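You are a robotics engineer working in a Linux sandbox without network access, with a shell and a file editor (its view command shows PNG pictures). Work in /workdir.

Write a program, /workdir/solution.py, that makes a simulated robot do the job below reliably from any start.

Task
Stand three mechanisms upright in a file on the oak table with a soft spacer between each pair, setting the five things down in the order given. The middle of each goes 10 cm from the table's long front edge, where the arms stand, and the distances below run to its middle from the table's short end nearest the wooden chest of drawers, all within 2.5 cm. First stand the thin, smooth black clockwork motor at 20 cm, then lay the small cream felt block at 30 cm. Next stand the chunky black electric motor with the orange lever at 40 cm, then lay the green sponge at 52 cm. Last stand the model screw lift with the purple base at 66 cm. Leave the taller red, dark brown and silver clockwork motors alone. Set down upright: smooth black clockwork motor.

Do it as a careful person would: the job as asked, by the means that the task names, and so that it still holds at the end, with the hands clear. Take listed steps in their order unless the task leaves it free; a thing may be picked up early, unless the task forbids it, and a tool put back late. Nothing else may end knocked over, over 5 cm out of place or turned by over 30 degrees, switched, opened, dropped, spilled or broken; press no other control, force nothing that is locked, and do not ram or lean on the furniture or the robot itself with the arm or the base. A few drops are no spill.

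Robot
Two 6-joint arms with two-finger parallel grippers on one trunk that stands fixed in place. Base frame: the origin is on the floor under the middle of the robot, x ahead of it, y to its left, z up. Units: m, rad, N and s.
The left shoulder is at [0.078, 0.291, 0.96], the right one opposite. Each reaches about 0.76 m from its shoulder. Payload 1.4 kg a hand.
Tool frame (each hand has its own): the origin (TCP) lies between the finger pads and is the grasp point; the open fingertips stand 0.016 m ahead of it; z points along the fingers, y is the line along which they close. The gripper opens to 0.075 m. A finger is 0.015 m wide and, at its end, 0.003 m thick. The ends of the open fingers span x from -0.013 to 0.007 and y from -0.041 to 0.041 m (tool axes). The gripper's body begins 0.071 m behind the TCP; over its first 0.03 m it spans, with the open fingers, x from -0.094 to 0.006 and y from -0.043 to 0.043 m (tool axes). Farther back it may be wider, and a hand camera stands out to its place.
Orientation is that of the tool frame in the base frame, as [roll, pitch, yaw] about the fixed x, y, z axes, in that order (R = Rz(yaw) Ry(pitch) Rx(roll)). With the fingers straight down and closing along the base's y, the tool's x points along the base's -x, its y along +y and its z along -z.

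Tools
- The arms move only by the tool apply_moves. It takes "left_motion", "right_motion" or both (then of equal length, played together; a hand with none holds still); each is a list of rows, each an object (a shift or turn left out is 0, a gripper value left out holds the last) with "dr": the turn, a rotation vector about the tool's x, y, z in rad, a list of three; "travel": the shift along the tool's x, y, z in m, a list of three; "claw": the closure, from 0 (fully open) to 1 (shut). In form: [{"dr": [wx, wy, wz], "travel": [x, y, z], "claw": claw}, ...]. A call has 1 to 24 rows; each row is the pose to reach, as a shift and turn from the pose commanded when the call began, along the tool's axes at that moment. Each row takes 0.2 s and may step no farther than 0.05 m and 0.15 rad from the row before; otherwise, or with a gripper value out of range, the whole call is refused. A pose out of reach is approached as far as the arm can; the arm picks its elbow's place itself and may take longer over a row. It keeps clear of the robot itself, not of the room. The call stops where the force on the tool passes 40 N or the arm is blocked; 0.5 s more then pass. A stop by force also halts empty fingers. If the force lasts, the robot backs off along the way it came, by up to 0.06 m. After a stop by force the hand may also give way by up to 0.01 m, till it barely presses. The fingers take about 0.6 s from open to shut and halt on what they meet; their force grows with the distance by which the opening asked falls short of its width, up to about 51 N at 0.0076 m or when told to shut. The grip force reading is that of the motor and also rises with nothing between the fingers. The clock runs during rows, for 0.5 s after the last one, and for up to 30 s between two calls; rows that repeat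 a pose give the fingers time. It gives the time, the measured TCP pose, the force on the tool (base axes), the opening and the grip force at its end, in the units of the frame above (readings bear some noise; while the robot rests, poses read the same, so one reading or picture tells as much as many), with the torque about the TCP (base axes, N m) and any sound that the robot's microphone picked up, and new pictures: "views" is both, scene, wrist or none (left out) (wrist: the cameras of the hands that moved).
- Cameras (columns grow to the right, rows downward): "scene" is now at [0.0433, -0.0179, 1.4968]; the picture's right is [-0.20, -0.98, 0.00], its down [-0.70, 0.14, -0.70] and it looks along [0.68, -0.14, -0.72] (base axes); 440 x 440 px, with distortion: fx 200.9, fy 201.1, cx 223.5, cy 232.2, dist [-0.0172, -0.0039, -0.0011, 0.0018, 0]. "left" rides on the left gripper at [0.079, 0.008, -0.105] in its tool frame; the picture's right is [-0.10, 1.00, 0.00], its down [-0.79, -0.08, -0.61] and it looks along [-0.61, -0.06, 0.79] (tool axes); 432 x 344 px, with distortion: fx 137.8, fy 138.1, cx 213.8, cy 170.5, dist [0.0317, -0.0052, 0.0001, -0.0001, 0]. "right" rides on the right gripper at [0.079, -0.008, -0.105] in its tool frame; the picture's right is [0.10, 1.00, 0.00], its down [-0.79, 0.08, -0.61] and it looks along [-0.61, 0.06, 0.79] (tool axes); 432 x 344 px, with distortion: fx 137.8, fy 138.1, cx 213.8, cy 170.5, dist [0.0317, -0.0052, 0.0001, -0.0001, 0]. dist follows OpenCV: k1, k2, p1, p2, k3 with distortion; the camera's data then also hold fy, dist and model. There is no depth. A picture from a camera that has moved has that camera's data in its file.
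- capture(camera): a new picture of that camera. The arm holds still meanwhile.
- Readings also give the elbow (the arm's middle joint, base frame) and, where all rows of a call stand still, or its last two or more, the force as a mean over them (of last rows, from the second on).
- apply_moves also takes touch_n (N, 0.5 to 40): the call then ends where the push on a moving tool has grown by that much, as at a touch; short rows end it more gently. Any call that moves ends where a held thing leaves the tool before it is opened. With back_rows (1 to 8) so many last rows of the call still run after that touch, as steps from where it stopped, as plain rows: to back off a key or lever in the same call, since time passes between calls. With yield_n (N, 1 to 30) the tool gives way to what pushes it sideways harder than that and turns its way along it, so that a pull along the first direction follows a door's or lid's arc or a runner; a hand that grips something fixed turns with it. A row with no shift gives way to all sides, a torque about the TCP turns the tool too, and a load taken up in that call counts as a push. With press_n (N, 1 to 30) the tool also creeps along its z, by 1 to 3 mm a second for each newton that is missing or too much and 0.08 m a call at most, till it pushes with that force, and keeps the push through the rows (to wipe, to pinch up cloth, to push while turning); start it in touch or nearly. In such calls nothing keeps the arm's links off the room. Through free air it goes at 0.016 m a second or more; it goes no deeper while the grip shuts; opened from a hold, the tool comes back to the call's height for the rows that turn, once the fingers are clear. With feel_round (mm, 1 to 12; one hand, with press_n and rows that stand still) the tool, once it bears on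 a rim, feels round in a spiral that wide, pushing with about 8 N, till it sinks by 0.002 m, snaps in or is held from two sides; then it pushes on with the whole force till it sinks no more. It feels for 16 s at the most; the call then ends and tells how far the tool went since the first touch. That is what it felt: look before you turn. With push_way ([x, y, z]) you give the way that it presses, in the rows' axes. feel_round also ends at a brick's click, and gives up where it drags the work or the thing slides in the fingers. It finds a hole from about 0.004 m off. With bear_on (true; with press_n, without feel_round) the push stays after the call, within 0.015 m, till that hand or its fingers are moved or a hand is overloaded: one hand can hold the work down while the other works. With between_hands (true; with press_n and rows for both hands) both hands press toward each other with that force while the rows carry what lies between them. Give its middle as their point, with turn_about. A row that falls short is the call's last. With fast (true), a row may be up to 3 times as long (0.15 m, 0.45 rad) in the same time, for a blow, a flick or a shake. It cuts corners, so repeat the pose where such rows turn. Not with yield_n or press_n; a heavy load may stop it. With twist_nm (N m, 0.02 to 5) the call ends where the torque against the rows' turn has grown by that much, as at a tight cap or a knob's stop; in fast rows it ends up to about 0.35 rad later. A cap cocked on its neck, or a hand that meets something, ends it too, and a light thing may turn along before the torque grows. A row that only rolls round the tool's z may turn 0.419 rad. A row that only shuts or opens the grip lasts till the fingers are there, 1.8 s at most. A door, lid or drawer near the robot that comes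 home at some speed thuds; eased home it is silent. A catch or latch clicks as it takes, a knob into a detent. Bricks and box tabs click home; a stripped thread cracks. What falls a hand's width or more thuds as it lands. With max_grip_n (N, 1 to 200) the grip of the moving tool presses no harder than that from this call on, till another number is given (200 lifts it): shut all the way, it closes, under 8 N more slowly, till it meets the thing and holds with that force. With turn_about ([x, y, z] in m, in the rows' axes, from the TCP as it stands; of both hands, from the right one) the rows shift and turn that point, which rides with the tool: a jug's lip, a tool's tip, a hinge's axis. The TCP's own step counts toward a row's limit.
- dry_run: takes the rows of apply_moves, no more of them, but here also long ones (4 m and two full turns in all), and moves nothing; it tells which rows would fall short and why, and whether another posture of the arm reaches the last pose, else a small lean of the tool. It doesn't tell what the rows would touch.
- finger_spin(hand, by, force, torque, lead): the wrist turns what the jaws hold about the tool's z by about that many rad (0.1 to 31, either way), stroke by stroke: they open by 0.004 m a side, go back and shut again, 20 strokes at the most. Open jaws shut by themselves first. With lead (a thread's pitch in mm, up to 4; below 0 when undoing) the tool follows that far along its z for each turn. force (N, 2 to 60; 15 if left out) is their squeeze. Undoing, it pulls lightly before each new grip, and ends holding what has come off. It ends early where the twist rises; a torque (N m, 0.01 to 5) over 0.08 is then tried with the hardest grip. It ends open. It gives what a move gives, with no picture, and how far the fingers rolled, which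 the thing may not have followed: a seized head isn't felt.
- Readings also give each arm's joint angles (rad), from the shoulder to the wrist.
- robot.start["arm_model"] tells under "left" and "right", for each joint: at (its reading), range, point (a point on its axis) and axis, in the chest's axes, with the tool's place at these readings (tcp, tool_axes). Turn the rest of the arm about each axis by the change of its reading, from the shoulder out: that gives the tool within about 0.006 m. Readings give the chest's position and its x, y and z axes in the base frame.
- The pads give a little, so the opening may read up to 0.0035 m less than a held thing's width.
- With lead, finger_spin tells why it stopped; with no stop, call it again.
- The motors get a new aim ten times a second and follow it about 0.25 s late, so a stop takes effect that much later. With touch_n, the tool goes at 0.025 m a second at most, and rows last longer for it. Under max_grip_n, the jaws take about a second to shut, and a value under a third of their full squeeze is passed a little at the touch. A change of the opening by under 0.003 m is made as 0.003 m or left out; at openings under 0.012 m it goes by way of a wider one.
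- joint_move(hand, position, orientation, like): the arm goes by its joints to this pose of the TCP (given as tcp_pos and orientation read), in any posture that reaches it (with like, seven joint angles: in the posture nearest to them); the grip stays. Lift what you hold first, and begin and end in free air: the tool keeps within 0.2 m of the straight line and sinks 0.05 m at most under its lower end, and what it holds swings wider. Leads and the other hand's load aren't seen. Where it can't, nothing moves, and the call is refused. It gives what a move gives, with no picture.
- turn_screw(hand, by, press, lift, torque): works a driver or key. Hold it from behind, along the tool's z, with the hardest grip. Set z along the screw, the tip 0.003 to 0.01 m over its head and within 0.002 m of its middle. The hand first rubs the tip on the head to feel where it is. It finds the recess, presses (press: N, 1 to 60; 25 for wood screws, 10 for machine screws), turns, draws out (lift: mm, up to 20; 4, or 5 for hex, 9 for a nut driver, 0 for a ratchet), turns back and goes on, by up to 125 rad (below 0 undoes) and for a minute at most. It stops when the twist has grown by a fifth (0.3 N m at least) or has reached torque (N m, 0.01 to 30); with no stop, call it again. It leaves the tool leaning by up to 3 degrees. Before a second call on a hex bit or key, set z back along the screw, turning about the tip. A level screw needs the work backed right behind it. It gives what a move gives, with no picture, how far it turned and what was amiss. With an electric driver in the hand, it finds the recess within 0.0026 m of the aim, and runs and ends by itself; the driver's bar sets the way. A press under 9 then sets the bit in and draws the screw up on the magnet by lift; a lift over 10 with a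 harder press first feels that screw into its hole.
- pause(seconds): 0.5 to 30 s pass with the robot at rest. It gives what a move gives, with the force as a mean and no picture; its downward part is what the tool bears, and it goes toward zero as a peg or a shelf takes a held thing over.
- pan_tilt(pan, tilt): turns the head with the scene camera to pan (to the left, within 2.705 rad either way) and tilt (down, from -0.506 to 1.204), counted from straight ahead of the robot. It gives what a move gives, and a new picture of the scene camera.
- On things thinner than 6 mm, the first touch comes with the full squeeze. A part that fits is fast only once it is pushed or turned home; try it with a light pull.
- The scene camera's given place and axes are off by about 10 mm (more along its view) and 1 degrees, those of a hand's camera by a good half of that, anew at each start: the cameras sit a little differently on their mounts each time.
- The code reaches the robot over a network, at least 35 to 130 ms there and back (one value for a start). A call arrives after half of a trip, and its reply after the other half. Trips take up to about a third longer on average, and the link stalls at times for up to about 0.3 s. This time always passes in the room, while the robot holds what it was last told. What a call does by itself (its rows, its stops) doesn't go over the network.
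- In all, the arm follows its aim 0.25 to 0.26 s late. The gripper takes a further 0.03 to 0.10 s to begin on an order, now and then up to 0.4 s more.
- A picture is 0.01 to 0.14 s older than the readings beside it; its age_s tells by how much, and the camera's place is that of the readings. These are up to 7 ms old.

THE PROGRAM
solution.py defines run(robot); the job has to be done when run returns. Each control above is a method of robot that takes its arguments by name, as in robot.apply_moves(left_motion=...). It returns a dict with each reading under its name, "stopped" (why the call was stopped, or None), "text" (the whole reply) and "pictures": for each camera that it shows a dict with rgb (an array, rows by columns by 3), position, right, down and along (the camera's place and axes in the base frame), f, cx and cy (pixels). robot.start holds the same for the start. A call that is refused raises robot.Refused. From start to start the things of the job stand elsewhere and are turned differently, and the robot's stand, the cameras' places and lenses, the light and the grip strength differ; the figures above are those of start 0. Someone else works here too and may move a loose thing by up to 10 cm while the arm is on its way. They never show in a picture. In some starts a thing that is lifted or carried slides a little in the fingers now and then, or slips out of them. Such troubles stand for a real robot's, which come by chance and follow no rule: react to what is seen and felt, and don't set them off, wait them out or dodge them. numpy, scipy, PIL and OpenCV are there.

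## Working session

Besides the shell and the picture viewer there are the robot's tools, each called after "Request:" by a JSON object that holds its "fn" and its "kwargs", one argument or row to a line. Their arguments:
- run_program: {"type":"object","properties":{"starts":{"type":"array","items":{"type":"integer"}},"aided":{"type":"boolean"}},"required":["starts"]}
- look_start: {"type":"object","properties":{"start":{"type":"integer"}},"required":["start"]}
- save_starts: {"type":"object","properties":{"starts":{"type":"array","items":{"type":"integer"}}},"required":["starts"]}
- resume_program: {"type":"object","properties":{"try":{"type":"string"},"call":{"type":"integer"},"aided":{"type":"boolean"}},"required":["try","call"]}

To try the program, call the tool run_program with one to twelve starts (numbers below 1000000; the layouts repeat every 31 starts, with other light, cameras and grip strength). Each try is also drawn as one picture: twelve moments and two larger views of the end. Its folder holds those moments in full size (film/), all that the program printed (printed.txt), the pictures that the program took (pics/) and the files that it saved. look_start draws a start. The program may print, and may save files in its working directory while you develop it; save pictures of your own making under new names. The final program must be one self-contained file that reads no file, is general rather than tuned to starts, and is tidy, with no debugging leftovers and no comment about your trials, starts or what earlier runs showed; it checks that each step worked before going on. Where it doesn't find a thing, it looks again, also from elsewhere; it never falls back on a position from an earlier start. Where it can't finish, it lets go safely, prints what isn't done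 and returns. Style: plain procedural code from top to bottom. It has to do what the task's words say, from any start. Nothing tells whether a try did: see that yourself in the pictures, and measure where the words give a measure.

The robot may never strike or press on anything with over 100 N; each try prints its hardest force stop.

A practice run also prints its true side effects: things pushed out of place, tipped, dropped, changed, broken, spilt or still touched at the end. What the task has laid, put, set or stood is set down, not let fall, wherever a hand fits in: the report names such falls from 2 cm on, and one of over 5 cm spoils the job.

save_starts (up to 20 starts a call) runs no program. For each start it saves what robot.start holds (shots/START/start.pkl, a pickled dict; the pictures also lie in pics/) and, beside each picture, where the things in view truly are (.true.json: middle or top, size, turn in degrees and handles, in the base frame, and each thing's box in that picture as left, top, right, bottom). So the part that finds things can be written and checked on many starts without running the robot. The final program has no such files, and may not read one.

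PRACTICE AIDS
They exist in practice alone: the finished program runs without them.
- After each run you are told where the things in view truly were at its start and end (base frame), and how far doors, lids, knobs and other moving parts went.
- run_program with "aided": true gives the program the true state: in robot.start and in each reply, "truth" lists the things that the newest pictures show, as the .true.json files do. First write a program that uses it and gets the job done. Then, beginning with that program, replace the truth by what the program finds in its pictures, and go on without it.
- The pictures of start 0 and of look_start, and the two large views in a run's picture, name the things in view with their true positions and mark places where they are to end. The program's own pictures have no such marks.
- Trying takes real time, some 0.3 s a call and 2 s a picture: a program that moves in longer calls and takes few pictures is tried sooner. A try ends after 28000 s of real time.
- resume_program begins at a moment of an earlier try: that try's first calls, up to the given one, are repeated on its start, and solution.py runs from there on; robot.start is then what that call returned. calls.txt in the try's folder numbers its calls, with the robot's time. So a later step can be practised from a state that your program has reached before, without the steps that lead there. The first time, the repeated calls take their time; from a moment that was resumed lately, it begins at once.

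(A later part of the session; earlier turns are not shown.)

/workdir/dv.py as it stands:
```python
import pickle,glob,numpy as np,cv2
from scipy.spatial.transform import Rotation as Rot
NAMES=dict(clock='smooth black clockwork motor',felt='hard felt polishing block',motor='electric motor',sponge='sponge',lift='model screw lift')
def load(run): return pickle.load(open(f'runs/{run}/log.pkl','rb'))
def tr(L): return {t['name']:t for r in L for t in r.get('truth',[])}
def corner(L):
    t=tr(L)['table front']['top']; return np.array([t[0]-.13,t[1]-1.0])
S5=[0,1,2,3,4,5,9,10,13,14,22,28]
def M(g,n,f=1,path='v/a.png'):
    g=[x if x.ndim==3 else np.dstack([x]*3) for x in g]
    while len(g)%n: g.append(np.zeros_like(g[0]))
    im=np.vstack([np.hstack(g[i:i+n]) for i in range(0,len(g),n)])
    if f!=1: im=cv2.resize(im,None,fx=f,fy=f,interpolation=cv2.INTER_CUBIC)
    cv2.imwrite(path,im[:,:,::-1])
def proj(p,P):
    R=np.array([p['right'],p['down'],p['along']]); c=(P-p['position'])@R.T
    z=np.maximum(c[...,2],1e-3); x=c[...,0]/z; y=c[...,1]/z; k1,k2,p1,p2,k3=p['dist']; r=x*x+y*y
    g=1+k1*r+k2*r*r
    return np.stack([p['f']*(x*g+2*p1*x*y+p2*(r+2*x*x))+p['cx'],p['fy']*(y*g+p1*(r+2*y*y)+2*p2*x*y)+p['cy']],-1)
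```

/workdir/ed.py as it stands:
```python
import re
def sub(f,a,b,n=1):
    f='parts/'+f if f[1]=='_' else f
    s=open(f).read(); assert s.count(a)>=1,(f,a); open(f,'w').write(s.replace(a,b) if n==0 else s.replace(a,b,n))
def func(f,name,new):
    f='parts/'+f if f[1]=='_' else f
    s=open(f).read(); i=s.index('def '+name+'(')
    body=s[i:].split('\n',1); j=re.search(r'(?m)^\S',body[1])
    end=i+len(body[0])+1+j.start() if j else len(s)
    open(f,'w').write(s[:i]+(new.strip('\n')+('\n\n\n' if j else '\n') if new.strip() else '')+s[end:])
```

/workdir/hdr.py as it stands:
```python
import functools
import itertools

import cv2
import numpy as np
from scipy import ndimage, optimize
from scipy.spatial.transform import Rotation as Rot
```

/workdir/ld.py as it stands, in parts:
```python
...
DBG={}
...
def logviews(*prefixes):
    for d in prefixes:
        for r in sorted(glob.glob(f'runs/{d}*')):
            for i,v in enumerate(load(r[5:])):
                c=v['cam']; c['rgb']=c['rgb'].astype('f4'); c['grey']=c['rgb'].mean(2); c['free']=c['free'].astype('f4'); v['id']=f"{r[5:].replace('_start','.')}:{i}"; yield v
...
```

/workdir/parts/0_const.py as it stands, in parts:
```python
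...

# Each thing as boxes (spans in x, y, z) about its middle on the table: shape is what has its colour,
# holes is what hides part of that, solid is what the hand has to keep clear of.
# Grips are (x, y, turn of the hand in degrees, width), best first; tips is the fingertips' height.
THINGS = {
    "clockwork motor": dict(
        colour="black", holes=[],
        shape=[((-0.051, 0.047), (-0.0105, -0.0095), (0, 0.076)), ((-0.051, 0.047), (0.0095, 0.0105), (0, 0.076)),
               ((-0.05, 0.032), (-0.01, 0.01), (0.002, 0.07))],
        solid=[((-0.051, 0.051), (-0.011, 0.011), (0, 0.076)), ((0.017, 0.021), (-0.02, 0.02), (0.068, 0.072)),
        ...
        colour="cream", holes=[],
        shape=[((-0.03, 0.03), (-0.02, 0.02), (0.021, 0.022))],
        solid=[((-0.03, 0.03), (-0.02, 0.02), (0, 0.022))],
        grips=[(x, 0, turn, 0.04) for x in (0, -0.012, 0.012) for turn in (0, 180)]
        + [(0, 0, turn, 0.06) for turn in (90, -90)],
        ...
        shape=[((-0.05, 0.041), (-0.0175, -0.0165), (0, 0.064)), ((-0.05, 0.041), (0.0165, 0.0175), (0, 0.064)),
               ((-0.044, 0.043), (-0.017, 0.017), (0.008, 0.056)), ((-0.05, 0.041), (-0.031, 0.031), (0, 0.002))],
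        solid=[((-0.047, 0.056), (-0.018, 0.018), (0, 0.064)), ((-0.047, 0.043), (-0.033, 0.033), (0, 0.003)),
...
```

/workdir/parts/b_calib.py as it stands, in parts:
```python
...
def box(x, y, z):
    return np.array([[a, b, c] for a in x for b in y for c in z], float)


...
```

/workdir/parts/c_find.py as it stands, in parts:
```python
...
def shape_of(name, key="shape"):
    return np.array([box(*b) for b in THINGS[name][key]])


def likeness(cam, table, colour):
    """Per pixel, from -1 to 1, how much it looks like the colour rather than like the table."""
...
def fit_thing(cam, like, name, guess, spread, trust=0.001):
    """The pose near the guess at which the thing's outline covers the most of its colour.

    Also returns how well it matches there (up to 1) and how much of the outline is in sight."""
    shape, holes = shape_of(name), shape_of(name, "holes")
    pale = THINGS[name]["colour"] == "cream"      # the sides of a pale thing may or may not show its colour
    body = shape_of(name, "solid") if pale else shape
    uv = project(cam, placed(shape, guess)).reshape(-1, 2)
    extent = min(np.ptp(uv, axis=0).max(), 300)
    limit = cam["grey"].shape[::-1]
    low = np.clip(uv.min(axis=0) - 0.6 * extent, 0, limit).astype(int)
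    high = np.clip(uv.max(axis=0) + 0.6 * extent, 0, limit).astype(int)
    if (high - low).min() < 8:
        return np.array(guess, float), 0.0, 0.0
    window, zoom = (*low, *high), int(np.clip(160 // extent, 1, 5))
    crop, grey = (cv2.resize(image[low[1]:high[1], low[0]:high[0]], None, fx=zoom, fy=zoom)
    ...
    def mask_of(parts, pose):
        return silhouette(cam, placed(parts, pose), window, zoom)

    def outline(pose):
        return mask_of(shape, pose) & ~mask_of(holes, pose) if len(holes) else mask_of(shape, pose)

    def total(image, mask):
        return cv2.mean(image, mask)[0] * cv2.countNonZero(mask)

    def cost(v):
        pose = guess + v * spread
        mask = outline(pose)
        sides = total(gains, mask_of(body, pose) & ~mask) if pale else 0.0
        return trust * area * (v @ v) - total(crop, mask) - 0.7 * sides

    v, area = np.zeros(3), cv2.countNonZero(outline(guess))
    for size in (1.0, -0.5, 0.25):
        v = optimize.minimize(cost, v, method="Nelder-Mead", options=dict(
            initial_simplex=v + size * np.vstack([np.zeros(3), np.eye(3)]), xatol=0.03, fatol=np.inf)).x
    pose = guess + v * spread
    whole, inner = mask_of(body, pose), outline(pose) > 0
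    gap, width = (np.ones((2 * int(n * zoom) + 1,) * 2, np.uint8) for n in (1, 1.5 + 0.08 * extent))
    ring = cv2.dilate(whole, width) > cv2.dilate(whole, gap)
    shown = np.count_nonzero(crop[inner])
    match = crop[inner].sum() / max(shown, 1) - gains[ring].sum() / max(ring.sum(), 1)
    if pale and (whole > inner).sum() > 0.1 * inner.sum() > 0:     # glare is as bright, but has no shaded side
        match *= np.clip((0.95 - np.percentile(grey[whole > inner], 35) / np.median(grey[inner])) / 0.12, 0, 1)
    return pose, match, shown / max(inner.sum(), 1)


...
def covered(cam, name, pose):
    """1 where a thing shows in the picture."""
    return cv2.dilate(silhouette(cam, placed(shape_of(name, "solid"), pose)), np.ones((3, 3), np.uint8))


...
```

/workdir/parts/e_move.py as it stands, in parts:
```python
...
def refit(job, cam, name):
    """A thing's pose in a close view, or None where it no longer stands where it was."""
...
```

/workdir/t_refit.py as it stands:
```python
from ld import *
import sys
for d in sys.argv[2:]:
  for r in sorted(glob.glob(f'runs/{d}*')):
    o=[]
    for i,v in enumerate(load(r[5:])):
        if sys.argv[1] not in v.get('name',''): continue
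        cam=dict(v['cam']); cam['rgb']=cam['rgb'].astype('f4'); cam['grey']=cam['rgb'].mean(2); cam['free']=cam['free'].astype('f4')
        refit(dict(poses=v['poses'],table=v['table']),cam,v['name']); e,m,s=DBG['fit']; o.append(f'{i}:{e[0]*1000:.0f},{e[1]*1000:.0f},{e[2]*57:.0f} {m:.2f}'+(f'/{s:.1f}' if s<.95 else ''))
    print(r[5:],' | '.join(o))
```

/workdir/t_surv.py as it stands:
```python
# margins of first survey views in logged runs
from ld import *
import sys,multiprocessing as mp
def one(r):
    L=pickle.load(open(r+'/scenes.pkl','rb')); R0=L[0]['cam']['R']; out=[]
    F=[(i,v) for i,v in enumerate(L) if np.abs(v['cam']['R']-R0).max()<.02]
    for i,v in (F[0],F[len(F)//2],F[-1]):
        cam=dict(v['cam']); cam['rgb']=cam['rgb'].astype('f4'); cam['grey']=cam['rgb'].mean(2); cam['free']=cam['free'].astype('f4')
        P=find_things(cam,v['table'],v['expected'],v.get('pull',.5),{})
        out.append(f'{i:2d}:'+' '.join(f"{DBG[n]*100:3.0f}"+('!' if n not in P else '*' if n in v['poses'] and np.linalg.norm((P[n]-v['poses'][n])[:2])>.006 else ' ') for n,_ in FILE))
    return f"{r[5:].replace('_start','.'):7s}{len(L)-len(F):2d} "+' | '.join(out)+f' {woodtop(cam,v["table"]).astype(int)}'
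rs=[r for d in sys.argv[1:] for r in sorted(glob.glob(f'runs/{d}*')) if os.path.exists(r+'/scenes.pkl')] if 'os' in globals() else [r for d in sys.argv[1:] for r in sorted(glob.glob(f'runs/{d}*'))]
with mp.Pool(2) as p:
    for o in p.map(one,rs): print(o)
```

View /workdir/v/a.png

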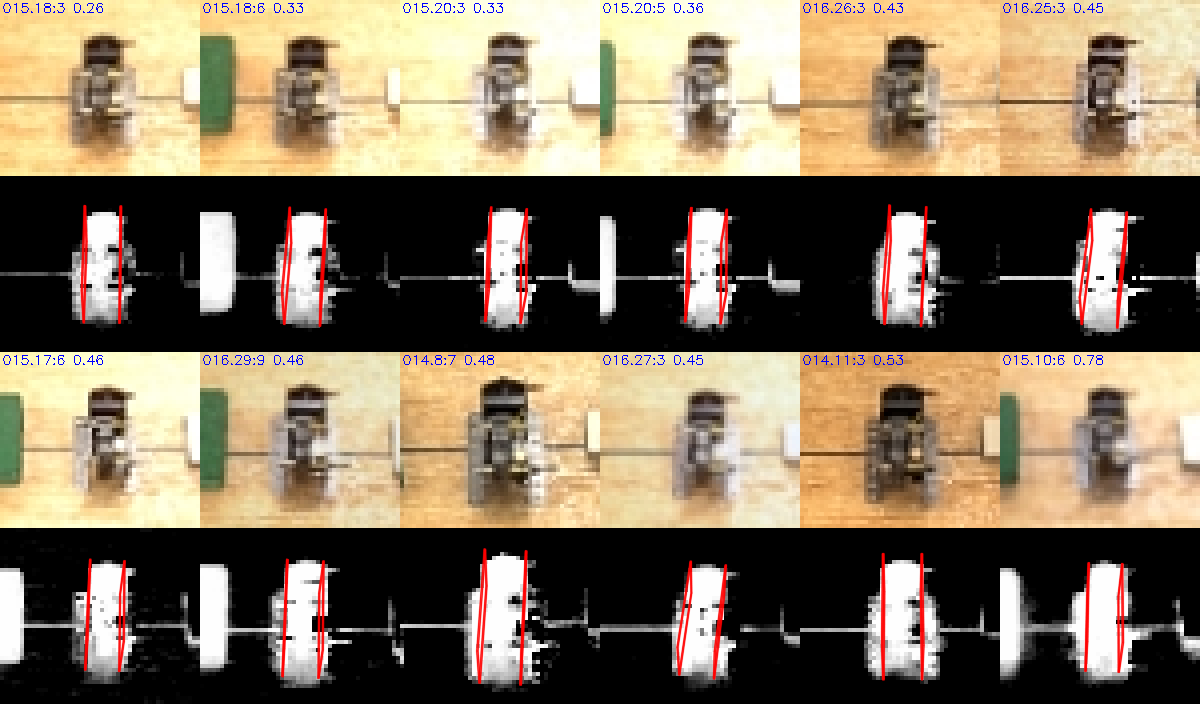

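```bash
cd /workdir && python t_refit.py electric 014 015 016 > /tmp/before.txt; python - <<'E'
from ed import *
sub('c_find.py','''    shape, holes = shape_of(name), shape_of(name, "holes")
    pale = THINGS[name]["colour"] == "cream"      # the sides of a pale thing may or may not show its colour
    body = shape_of(name, "solid") if pale else shape
''','''    shape, holes, faint = (shape_of(name, key) for key in ("shape", "holes", "faint"))
''')
sub('c_find.py','''        sides = total(gains, mask_of(body, pose) & ~mask) if pale else 0.0
        return trust * area * (v @ v) - total(crop, mask) - 0.7 * sides
''','''        extra = total(gains, mask_of(faint, pose) & ~mask) if len(faint) else 0.0
        return trust * area * (v @ v) - total(crop, mask) - 0.7 * extra
''')
sub('c_find.py','''whole, inner = mask_of(body, pose), outline(pose) > 0''','''whole, inner = mask_of(np.vstack([shape, faint]), pose), outline(pose) > 0''')
sub('c_find.py','''    if pale and (whole > inner).sum() > 0.1 * inner.sum() > 0:     # glare is as bright, but has no shaded side''','''    if name == "felt block" and (whole > inner).sum() > 0.1 * inner.sum() > 0:     # glare has no shaded side''')
sub('c_find.py','''    return np.array([box(*b) for b in THINGS[name][key]])''','''    return np.array([box(*b) for b in THINGS[name].get(key, ())]).reshape(-1, 8, 3)''')
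s=open('parts/0_const.py').read()
s=s.replace(' holes=[],','')
s=s.replace('''((-0.044, 0.043), (-0.017, 0.017), (0.008, 0.056)), ((-0.05, 0.041), (-0.031, 0.031), (0, 0.002))],''','''((-0.044, 0.043), (-0.017, 0.017), (0.008, 0.056))],
        faint=[((-0.05, 0.041), (-0.031, 0.031), (0, 0.002))],''')
s=s.replace('''        shape=[((-0.03, 0.03), (-0.02, 0.02), (0.021, 0.022))],
''','''        shape=[((-0.03, 0.03), (-0.02, 0.02), (0.021, 0.022))],
        faint=[((-0.03, 0.03), (-0.02, 0.02), (0, 0.022))],
''')
s=s.replace('''shape is what has its colour,
# holes is what hides part of that, solid is what the hand has to keep clear of.''','''shape is what has its colour, faint is
# what may or may not show that colour, holes is what hides part of it, solid is what the hand has to keep clear of.''')
open('parts/0_const.py','w').write(s)
E
python t_refit.py electric 014 015 016 > /tmp/after.txt; paste -d'\n' /tmp/before.txt /tmp/after.txt | cut -c1-70 | paste - - | awk -F'\t' '{printf "%-62s%s\n",$1,substr($2,12)}'; python t_scene.py | tail -5;  python t_surv.py 014 015 016 | cut -c1-96
```

```text
014_start11 6:3,2,-1 0.72 | 7:1,0,1 0.75                       6:-4,3,0 0.76 | 7:-7,1,1 0.79
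014_start12 8:1,5,0 0.82 | 9:-2,-0,1 0.84                      8:-4,5,-1 0.87 | 9:-7,0,-1 0.92
014_start14 6:1,-2,1 0.82 | 7:-1,-0,2 0.82                     6:-5,-1,0 0.87 | 7:-5,0,0 0.87
014_start5 6:-6,2,-1 0.77 | 7:-5,-1,-0 0.80                   6:-7,2,-1 0.87 | 7:-8,-1,-0 0.88
014_start7 7:2,0,0 0.82 | 8:-2,-1,0 0.82 | 9:5,-1,1 0.83 | 10:2,-0,-0 7:-5,0,1 0.87 | 8:-8,-0,-0 0.89 | 9:-2,-1,0 0.87 | 10:-3,-0
014_start8 9:3,5,-1 0.80 | 10:1,1,-0 0.81                     9:-4,5,-0 0.83 | 10:-8,1,-0 0.85
015_start10 6:-1,-2,1 0.80 | 7:-1,-1,0 0.79 | 8:4,-2,1 0.78 | 9:3,0,-0 6:-4,-1,1 0.87 | 7:-9,-1,-1 0.87 | 8:-3,-2,0 0.85 | 9:-5,-
015_start13 6:6,-4,-0 0.80 | 7:2,-1,-1 0.83                    6:-2,-4,-1 0.85 | 7:-6,-1,-1 0.88
015_start15 6:2,-1,-1 0.82 | 7:1,-0,0 0.84                     6:-4,-1,-0 0.85 | 7:-5,-0,0 0.87
015_start16 8:1,-3,-0 0.67/0.4 | 9:1,-1,-0 0.69/0.3 | 12:5,1,-1 0.72/0 8:-2,-3,-0 0.72/0.4 | 9:-1,-1,0 0.72/0.3 | 12:-1,2,0 0.76/
015_start17 7:4,-1,1 0.76 | 8:2,-1,1 0.75                      7:-6,-0,0 0.80 | 8:-6,-1,-0 0.78
015_start18 6:4,2,-1 0.77 | 7:2,-1,-1 0.80                     6:-4,2,-2 0.83 | 7:-5,-0,-0 0.84
015_start19 7:4,1,-0 0.77 | 8:1,0,-0 0.81                      7:-3,1,-0 0.82 | 8:-6,0,-0 0.85
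015_start20 6:1,-3,1 0.75 | 7:-3,-0,-1 0.72                    6:-5,-3,0 0.83 | 7:-8,-1,-1 0.82
015_start21 6:4,1,-0 0.74 | 7:1,-0,-0 0.82                     6:-3,1,-1 0.81 | 7:-7,-0,-0 0.88
015_start9 6:3,1,-0 0.79 | 7:1,0,-0 0.78                      6:-3,1,-0 0.83 | 7:-5,0,0 0.84
016_start16 6:3,-7,1 0.80 | 7:1,-3,0 0.81                      6:-3,-7,-1 0.85 | 7:-5,-3,0 0.85
016_start22 6:0,-3,1 0.82 | 7:0,-3,-0 0.85                     6:-4,-4,0 0.85 | 7:-7,-3,-1 0.89
016_start23 7:3,-1,0 0.77 | 8:1,-1,0 0.82                      7:-2,-1,1 0.83 | 8:-5,-1,-1 0.87
016_start24 6:4,-3,-1 0.80 | 7:3,-0,-0 0.84                    6:-3,-3,-2 0.86 | 7:-5,-0,-1 0.89
016_start25 6:2,-2,1 0.85 | 7:0,-0,1 0.84                      6:-3,-2,0 0.91 | 7:-8,-0,-0 0.90
016_start26 6:2,-1,1 0.83 | 7:-2,-1,1 0.82                     6:-4,-1,1 0.88 | 7:-8,-2,-0 0.88
016_start27 6:4,-0,-0 0.80 | 7:2,-0,-0 0.83                    6:-2,-0,-1 0.85 | 7:-3,-0,-1 0.87
016_start28 6:0,-2,-0 0.83 | 7:-2,-2,-0 0.82                   6:-6,-2,-0 0.90 | 7:-7,-2,-1 0.91
016_start29 8:4,-3,0 0.77 | 9:1,-0,1 0.78                      8:-2,-2,1 0.83 | 9:-5,-1,0 0.85
016_start30 6:5,0,-1 0.72 | 7:1,0,1 0.79                       6:-4,2,-0 0.76 | 7:-6,0,0 0.85
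clock [ 1.874  -0.0926 -0.4113] [2.4264 0.3865 0.3497]
felt [0.8962 0.0182 0.157 ] [1.1551 0.9302 1.4201]
motor [-2.1253  0.7262 -1.3311] [1.3979 0.7976 0.8247]
sponge [1.5569 0.1258 0.5748] [2.4162 0.8521 0.8975]
lift [ 3.2254  2.0446 -0.1498] [1.2768 0.6875 0.6273]
014.11  0  0: 66   81   77   88   74  |  3: 69   83   67   88   74  |  5: 69   82   68   91   80
014.12 17  0: 68   62   89   79   69  | 11: 67   51   82   82   68  | 19: 69   46   83   92   78
014.14  0  0: 56   80   81   95   67  |  3: 63   84   70   94   67  |  5: 64   83   70   96   78
014.5   0  0: 58   74   86   93   62  |  3: 55   72   78   95   61  |  5: 57   71   79   96   59
014.7   0  0: 83   81   82   92   60  |  4: 70   76   84   91   59  |  7: 71   71   80   96   66
014.8   0  0: 58   86   80   96   67  |  4: 63   83   80*  96   67  |  7: 64   82   75   98   73
015.10  0  0: 72   64   89   78   63  |  3: 70   63   91   78   62  |  6: 73   58   92   89   66
015.13  3  0: 63   77   82   91   61  |  3: 62   71   75   91   61  |  5: 65   66   77   97   67
015.15  0  0: 55   78   80   90   66  |  3: 63   75   76   90   66  |  6: 64   73   76   94   76
015.16 13  0: 61   89   75   91   66  | 22: 62   78   67*  90   56  | 31: 63   75   72*  94   70
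015.17  0  0: 63   63   81   89   59  |  3: 70   56   80   87   59  |  6: 71   58   74   96   72
015.18  1  0: 39   68   74   87   67  |  3: 42   63   56   91   69  |  6: 48   58   64   94   68
015.19  0  0: 57   85   80   90   58  |  3: 49   69   81   91   58  |  6: 52   66   69   94   70
015.20  0  0: 49   69   79   90   51  |  3: 59   66   71   88   52  |  5: 61   62   72   96   65
015.21  0  0: 63   86   80   91   76  |  3: 68   76   75   90   76  |  5: 69   74   75   95   82
015.9   1  0: 66   76   83   94   59  |  3: 64   67   81   94   59  |  5: 67   59   82   95   73
016.16  0  0: 59   82*  75   91   64  |  4: 60   85   73   91   64  |  8: 62   74   73   93   70
016.22  0  0: 63   77   74   91   55  |  3: 64   70   66   89   55  |  5: 65   65   67   93   66
016.23  3  0: 51   62   81   91   66  |  6: 53   74   76   93   65  |  8: 55   72   78   94   76
016.24  0  0: 38   74   71   86   61  |  3: 56   78   78   88   64  |  5: 57   75   77   93   70
016.25  0  0: 52   63   86   80   63  |  3: 59   64   73   83   62  |  5: 62   61   75   93   78
016.26  0  0: 42   79   72   87   61  |  3: 57   65   68*  87   60  |  5: 60   61   70   95   70
016.27  0  0: 65   67   85   84   69  |  3: 70   74   77   85   69  |  5: 72   71   77   93   77
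016.28  0  0: 53   64   81   81   58  |  3: 58   46   73   81   56  |  5: 63   46   77   94   67
016.29  4  0: 63   67   86   87   55  |  3: 65   52   85   88   55  |  9: 67   59   72   97   68
016.30  0  0: 56   70   80   94   67  |  3: 57   72   73   94   66  |  5: 59   71   75   97   71
```

```bash
cd /workdir && cat > t_mot.py <<'E'
from ld import *
import sys
V=[v for v in logviews('014','016') if v.get('name')=='electric motor']
S=[]
for r in sorted(glob.glob('runs/014*')+glob.glob('runs/016*')):
    L=pickle.load(open(r+'/scenes.pkl','rb')); R0=L[0]['cam']['R']; F=[v for v in L if np.abs(v['cam']['R']-R0).max()<.02]
    for v in (F[0],F[-1]):
        cam=dict(v['cam']); cam['rgb']=cam['rgb'].astype('f4'); cam['grey']=cam['rgb'].mean(2); cam['free']=cam['free'].astype('f4')
        like=likeness(cam,v['table'],'black')
        for k,p in v['poses'].items():
            if k!='electric motor': like*=1-covered(cam,k,p)
        S.append((cam,like,v['poses']['electric motor']))
T=THINGS['electric motor']
for x0,fx in ((0,-.05),(0,-.056),(0,-.062),(-.002,-.06)):
    T['shape']=[((-0.05+x0, 0.041+x0), (-0.0175, -0.0165), (0, 0.064)), ((-0.05+x0, 0.041+x0), (0.0165, 0.0175), (0, 0.064)),((-0.044+x0, 0.043+x0), (-0.017, 0.017), (0.008, 0.056))]
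    T['faint']=[((fx, 0.041), (-0.031, 0.031), (0, 0.002))]
    E=[]
    for v in V: refit(dict(poses=v['poses'],table=v['table']),v['cam'],v['name']); E.append(DBG['fit'][0]*[1000,1000,57])
    G=np.array([(fit_thing(c,l,'electric motor',p,np.array([.008,.004,.05]))[0]-p)*[1000,1000,57] for c,l,p in S])
    print(x0,fx,'hand',np.mean(E,0).round(1),np.std(E,0).round(1),'start',G[::2].mean(0).round(1),G[::2].std(0).round(1),'file',G[1::2].mean(0).round(1),G[1::2].std(0).round(1))
E
python t_mot.py
```

```text
0 -0.05 hand [-5.  -0.6 -0.2] [1.9 2.2 0.6] start [-3.2 -0.2 -1.1] [1.3 0.4 0.7] file [-3.2  0.9 -2.6] [1.4 1.  1.1]
0 -0.056 hand [-4.8 -0.5 -0.1] [1.6 2.2 0.6] start [-2.9 -0.2 -1.1] [1.6 0.3 0.7] file [-3.   0.7 -2.2] [1.7 1.1 1.8]
0 -0.062 hand [-4.7 -0.5 -0.2] [1.5 2.2 0.7] start [-3.1 -0.2 -1.1] [1.6 0.3 0.8] file [-3.   0.8 -2.5] [1.7 1.  1.6]
-0.002 -0.06 hand [-3.7 -0.5 -0.2] [1.8 2.1 0.8] start [-1.1 -0.2 -1. ] [1.4 0.3 0.7] file [-1.1  0.6 -2.3] [1.8 0.9 1.8]
```

```bash
cd /workdir && ls && cat parts/0_const.py && cat build.py
```

```text
build.py
c4.pkl
cal5.pkl
cal5_old.pkl
devtail.py
dv.py
ed.py
hdr.py
kin.py
ld.py
mkcams.py
mont.py
mv.py
parts
pics
pp.py
rep.py
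runs
shots
sol_012.py
sol_013.py
sol_014.py
sol_015.py
sol_016.py
solution.py
ss.py
ss2.py
start0
sv.py
t_b.py
t_ba.py
t_ba0.py
t_c.py
t_dbg.py
t_err.py
t_felt.py
t_fing.py
t_hand.py
t_hfit.py
t_jo.py
t_jo2.py
t_l.py
t_mod.py
t_mot.py
t_plan.py
t_refit.py
t_room.py
t_scene.py
t_side.py
t_surv.py
t_x.py
tab.py
v
views.pkl

TABLE_Z, TABLE_DEPTH = 0.76, 0.838
PLANK_GAPS = (0.10, 0.26, 0.42, 0.58, 0.742)      # from the table's front edge
STAND_PLATE = (-0.0785, 0.1609, 0.4283, 0.8657)   # back, front, half width, height

# The gripper in the tool's frame. Finger sections: z, span in x, thickness.
FINGER_SECTIONS = ((0.016, (-0.013, 0.007), 0.0035), (-0.015, (-0.031, 0.008), 0.008),
                   (-0.04, (-0.058, 0.007), 0.021), (-0.06, (-0.092, 0.006), 0.033), (-0.088, (-0.092, 0.006), 0.033))
GRIPPER_BODY = (((-0.094, 0.006), (-0.045, 0.045), (-0.101, -0.068)), ((-0.08, -0.008), (-0.036, 0.036), (-0.22, -0.101)))
CAMERA_STALK = ((-0.008, 0.08), (-0.014, 0.014), (-0.119, -0.107))
CAMERA_HEAD = ((0.085, 0.0, -0.113), (0.012, 0.02, 0.012), -0.66)     # middle, half sizes, turn about y

PAD = np.array([-0.004, 0.0, 0.004])              # the middle of the pads' contact

# What is to be set down, in order, with its distance from the table's end.
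FILE = (("clockwork motor", 0.20), ("felt block", 0.30), ("electric motor", 0.40), ("sponge", 0.52),
        ("screw lift", 0.66))
FILE_DEPTH, TOLERANCE = 0.10, 0.025

# Each thing as boxes (spans in x, y, z) about its middle on the table: shape is what has its colour, faint is
# what may or may not show that colour, holes is what hides part of it, solid is what the hand has to keep clear of.
# Grips are (x, y, turn of the hand in degrees, width), best first; tips is the fingertips' height.
THINGS = {
    "clockwork motor": dict(
        colour="black",
        shape=[((-0.051, 0.047), (-0.0105, -0.0095), (0, 0.076)), ((-0.051, 0.047), (0.0095, 0.0105), (0, 0.076)),
               ((-0.05, 0.032), (-0.01, 0.01), (0.002, 0.07))],
        solid=[((-0.051, 0.051), (-0.011, 0.011), (0, 0.076)), ((0.017, 0.021), (-0.02, 0.02), (0.068, 0.072)),
               ((0.047, 0.062), (-0.012, 0.0), (0.01, 0.046))],
        grips=[(-0.012, 0, 0, 0.021), (-0.02, 0, 0, 0.021), (-0.012, 0, 180, 0.021)],
        tips=0.044, tilts=range(0, 51, 5), squeeze=200),
    "felt block": dict(
        colour="cream",
        shape=[((-0.03, 0.03), (-0.02, 0.02), (0.021, 0.022))],
        faint=[((-0.03, 0.03), (-0.02, 0.02), (0, 0.022))],
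        solid=[((-0.03, 0.03), (-0.02, 0.02), (0, 0.022))],
        grips=[(x, 0, turn, 0.04) for x in (0, -0.012, 0.012) for turn in (0, 180)]
        + [(0, 0, turn, 0.06) for turn in (90, -90)],
        tips=0.005, tilts=range(0, 51, 5), squeeze=25),
    "electric motor": dict(
        colour="black",
        shape=[((-0.05, 0.041), (-0.0175, -0.0165), (0, 0.064)), ((-0.05, 0.041), (0.0165, 0.0175), (0, 0.064)),
               ((-0.044, 0.043), (-0.017, 0.017), (0.008, 0.056))],
        faint=[((-0.05, 0.041), (-0.031, 0.031), (0, 0.002))],
        solid=[((-0.047, 0.056), (-0.018, 0.018), (0, 0.064)), ((-0.047, 0.043), (-0.033, 0.033), (0, 0.003)),
               ((-0.03, -0.026), (-0.045, 0.027), (0.03, 0.034)), ((0.038, 0.052), (-0.036, 0), (0.034, 0.046)),
               ((0.006, 0.012), (0, 0.03), (0.052, 0.058))],
        grips=[(-0.019, 0, 0, 0.037)],
        tips=0.042, tilts=range(0, 51, 5), squeeze=200),
    "sponge": dict(
        colour="green",
        shape=[((-0.043, 0.047), (-0.03, 0.03), (0.004, 0.032))],
        solid=[((-0.045, 0.045), (-0.03, 0.03), (0, 0.032))],
        grips=[(x, 0, turn + skew, 0.06) for skew in (0, 12, -12) for x in (0, -0.012, 0.012, -0.025, 0.025)
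               for turn in (0, 180)],
        tips=0.01, tilts=range(0, 56, 5), squeeze=4),
    "screw lift": dict(
        colour="purple", shape=[((-0.057, 0.057), (-0.07, 0.07), (0, 0.013))],
        holes=[((-0.04, 0.027), (-0.032, 0.032), (0.018, 0.021)), ((0.027, 0.047), (-0.032, 0.032), (0.013, 0.03)),
               ((0.0245, 0.0495), (-0.039, -0.038), (0.013, 0.141)), ((0.0245, 0.0495), (0.038, 0.039), (0.013, 0.141))],
        solid=[((-0.057, 0.057), (-0.07, 0.07), (0, 0.013)), ((-0.04, 0.047), (-0.032, 0.032), (0.013, 0.022)),
               ((0.0245, 0.0495), (-0.039, 0.039), (0.013, 0.032)), ((0.0245, 0.0495), (-0.039, 0.039), (0.137, 0.141)),
               ((0.0245, 0.0495), (-0.039, -0.02), (0.013, 0.141)), ((0.0245, 0.0495), (0.02, 0.039), (0.013, 0.141)),
               ((0.035, 0.039), (-0.002, 0.002), (0.013, 0.141)), ((0.031, 0.043), (-0.035, 0.005), (0.141, 0.178))],
        grips=[(0.038, y, 0, 0.019) for y in (0.0295, -0.0295)],      # an upright together with its guide rod
        tips=0.055, tilts=(68, 64, 60), squeeze=200),
    "scale": dict(
        colour="black",
        shape=[((-0.105, 0.105), (-0.08, 0.08), (0, 0.019))],
        solid=[((-0.105, 0.105), (-0.08, 0.08), (0, 0.021))]),
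}
SEARCH_ORDER = ((["screw lift"], 2), (["scale"], 1), (["sponge"], 2), (["clockwork motor", "electric motor"], 3),
                (["felt block"], 6))              # with the number of places that are tried for each
HANDS = {"left": 1, "right": -1}
SHOULDER = (0.078, 0.291)
TRAVEL_Z, FULL_OPENING = 1.01, 0.075
CRAMPED = 36                                      # the cost from which a plan all but touches something
LIFT_VIEW_TILT = 0.91
CARRY_HEIGHTS = (0.012, 0.028, 0.042, 0.06, 0.085, 0.16)
PARKED = {"left": np.array([0.2, 0.62, TRAVEL_Z, 0.52, 0.2]), "right": np.array([0.15, -0.6, TRAVEL_Z, -0.52, 0.2])}
HEAD_VIEWS = ((0.0, 1.0), (0.35, 1.1), (-0.35, 0.9))
import glob,sys,re
s=open('hdr.py').read()+''.join(('\n\n' if i else '')+open(f).read() for i,f in enumerate(sorted(glob.glob('parts/*.py'))))
if 'final' in sys.argv: s=re.sub(r'(?m)^ *DBG\[.*\n','',s)
else: s+=open('devtail.py').read()+(open(sys.argv[1]).read() if len(sys.argv)>1 else '')
open('solution.py','w').write(s); compile(s,'solution.py','exec'); print(len(s.split('\n')),'lines')
```

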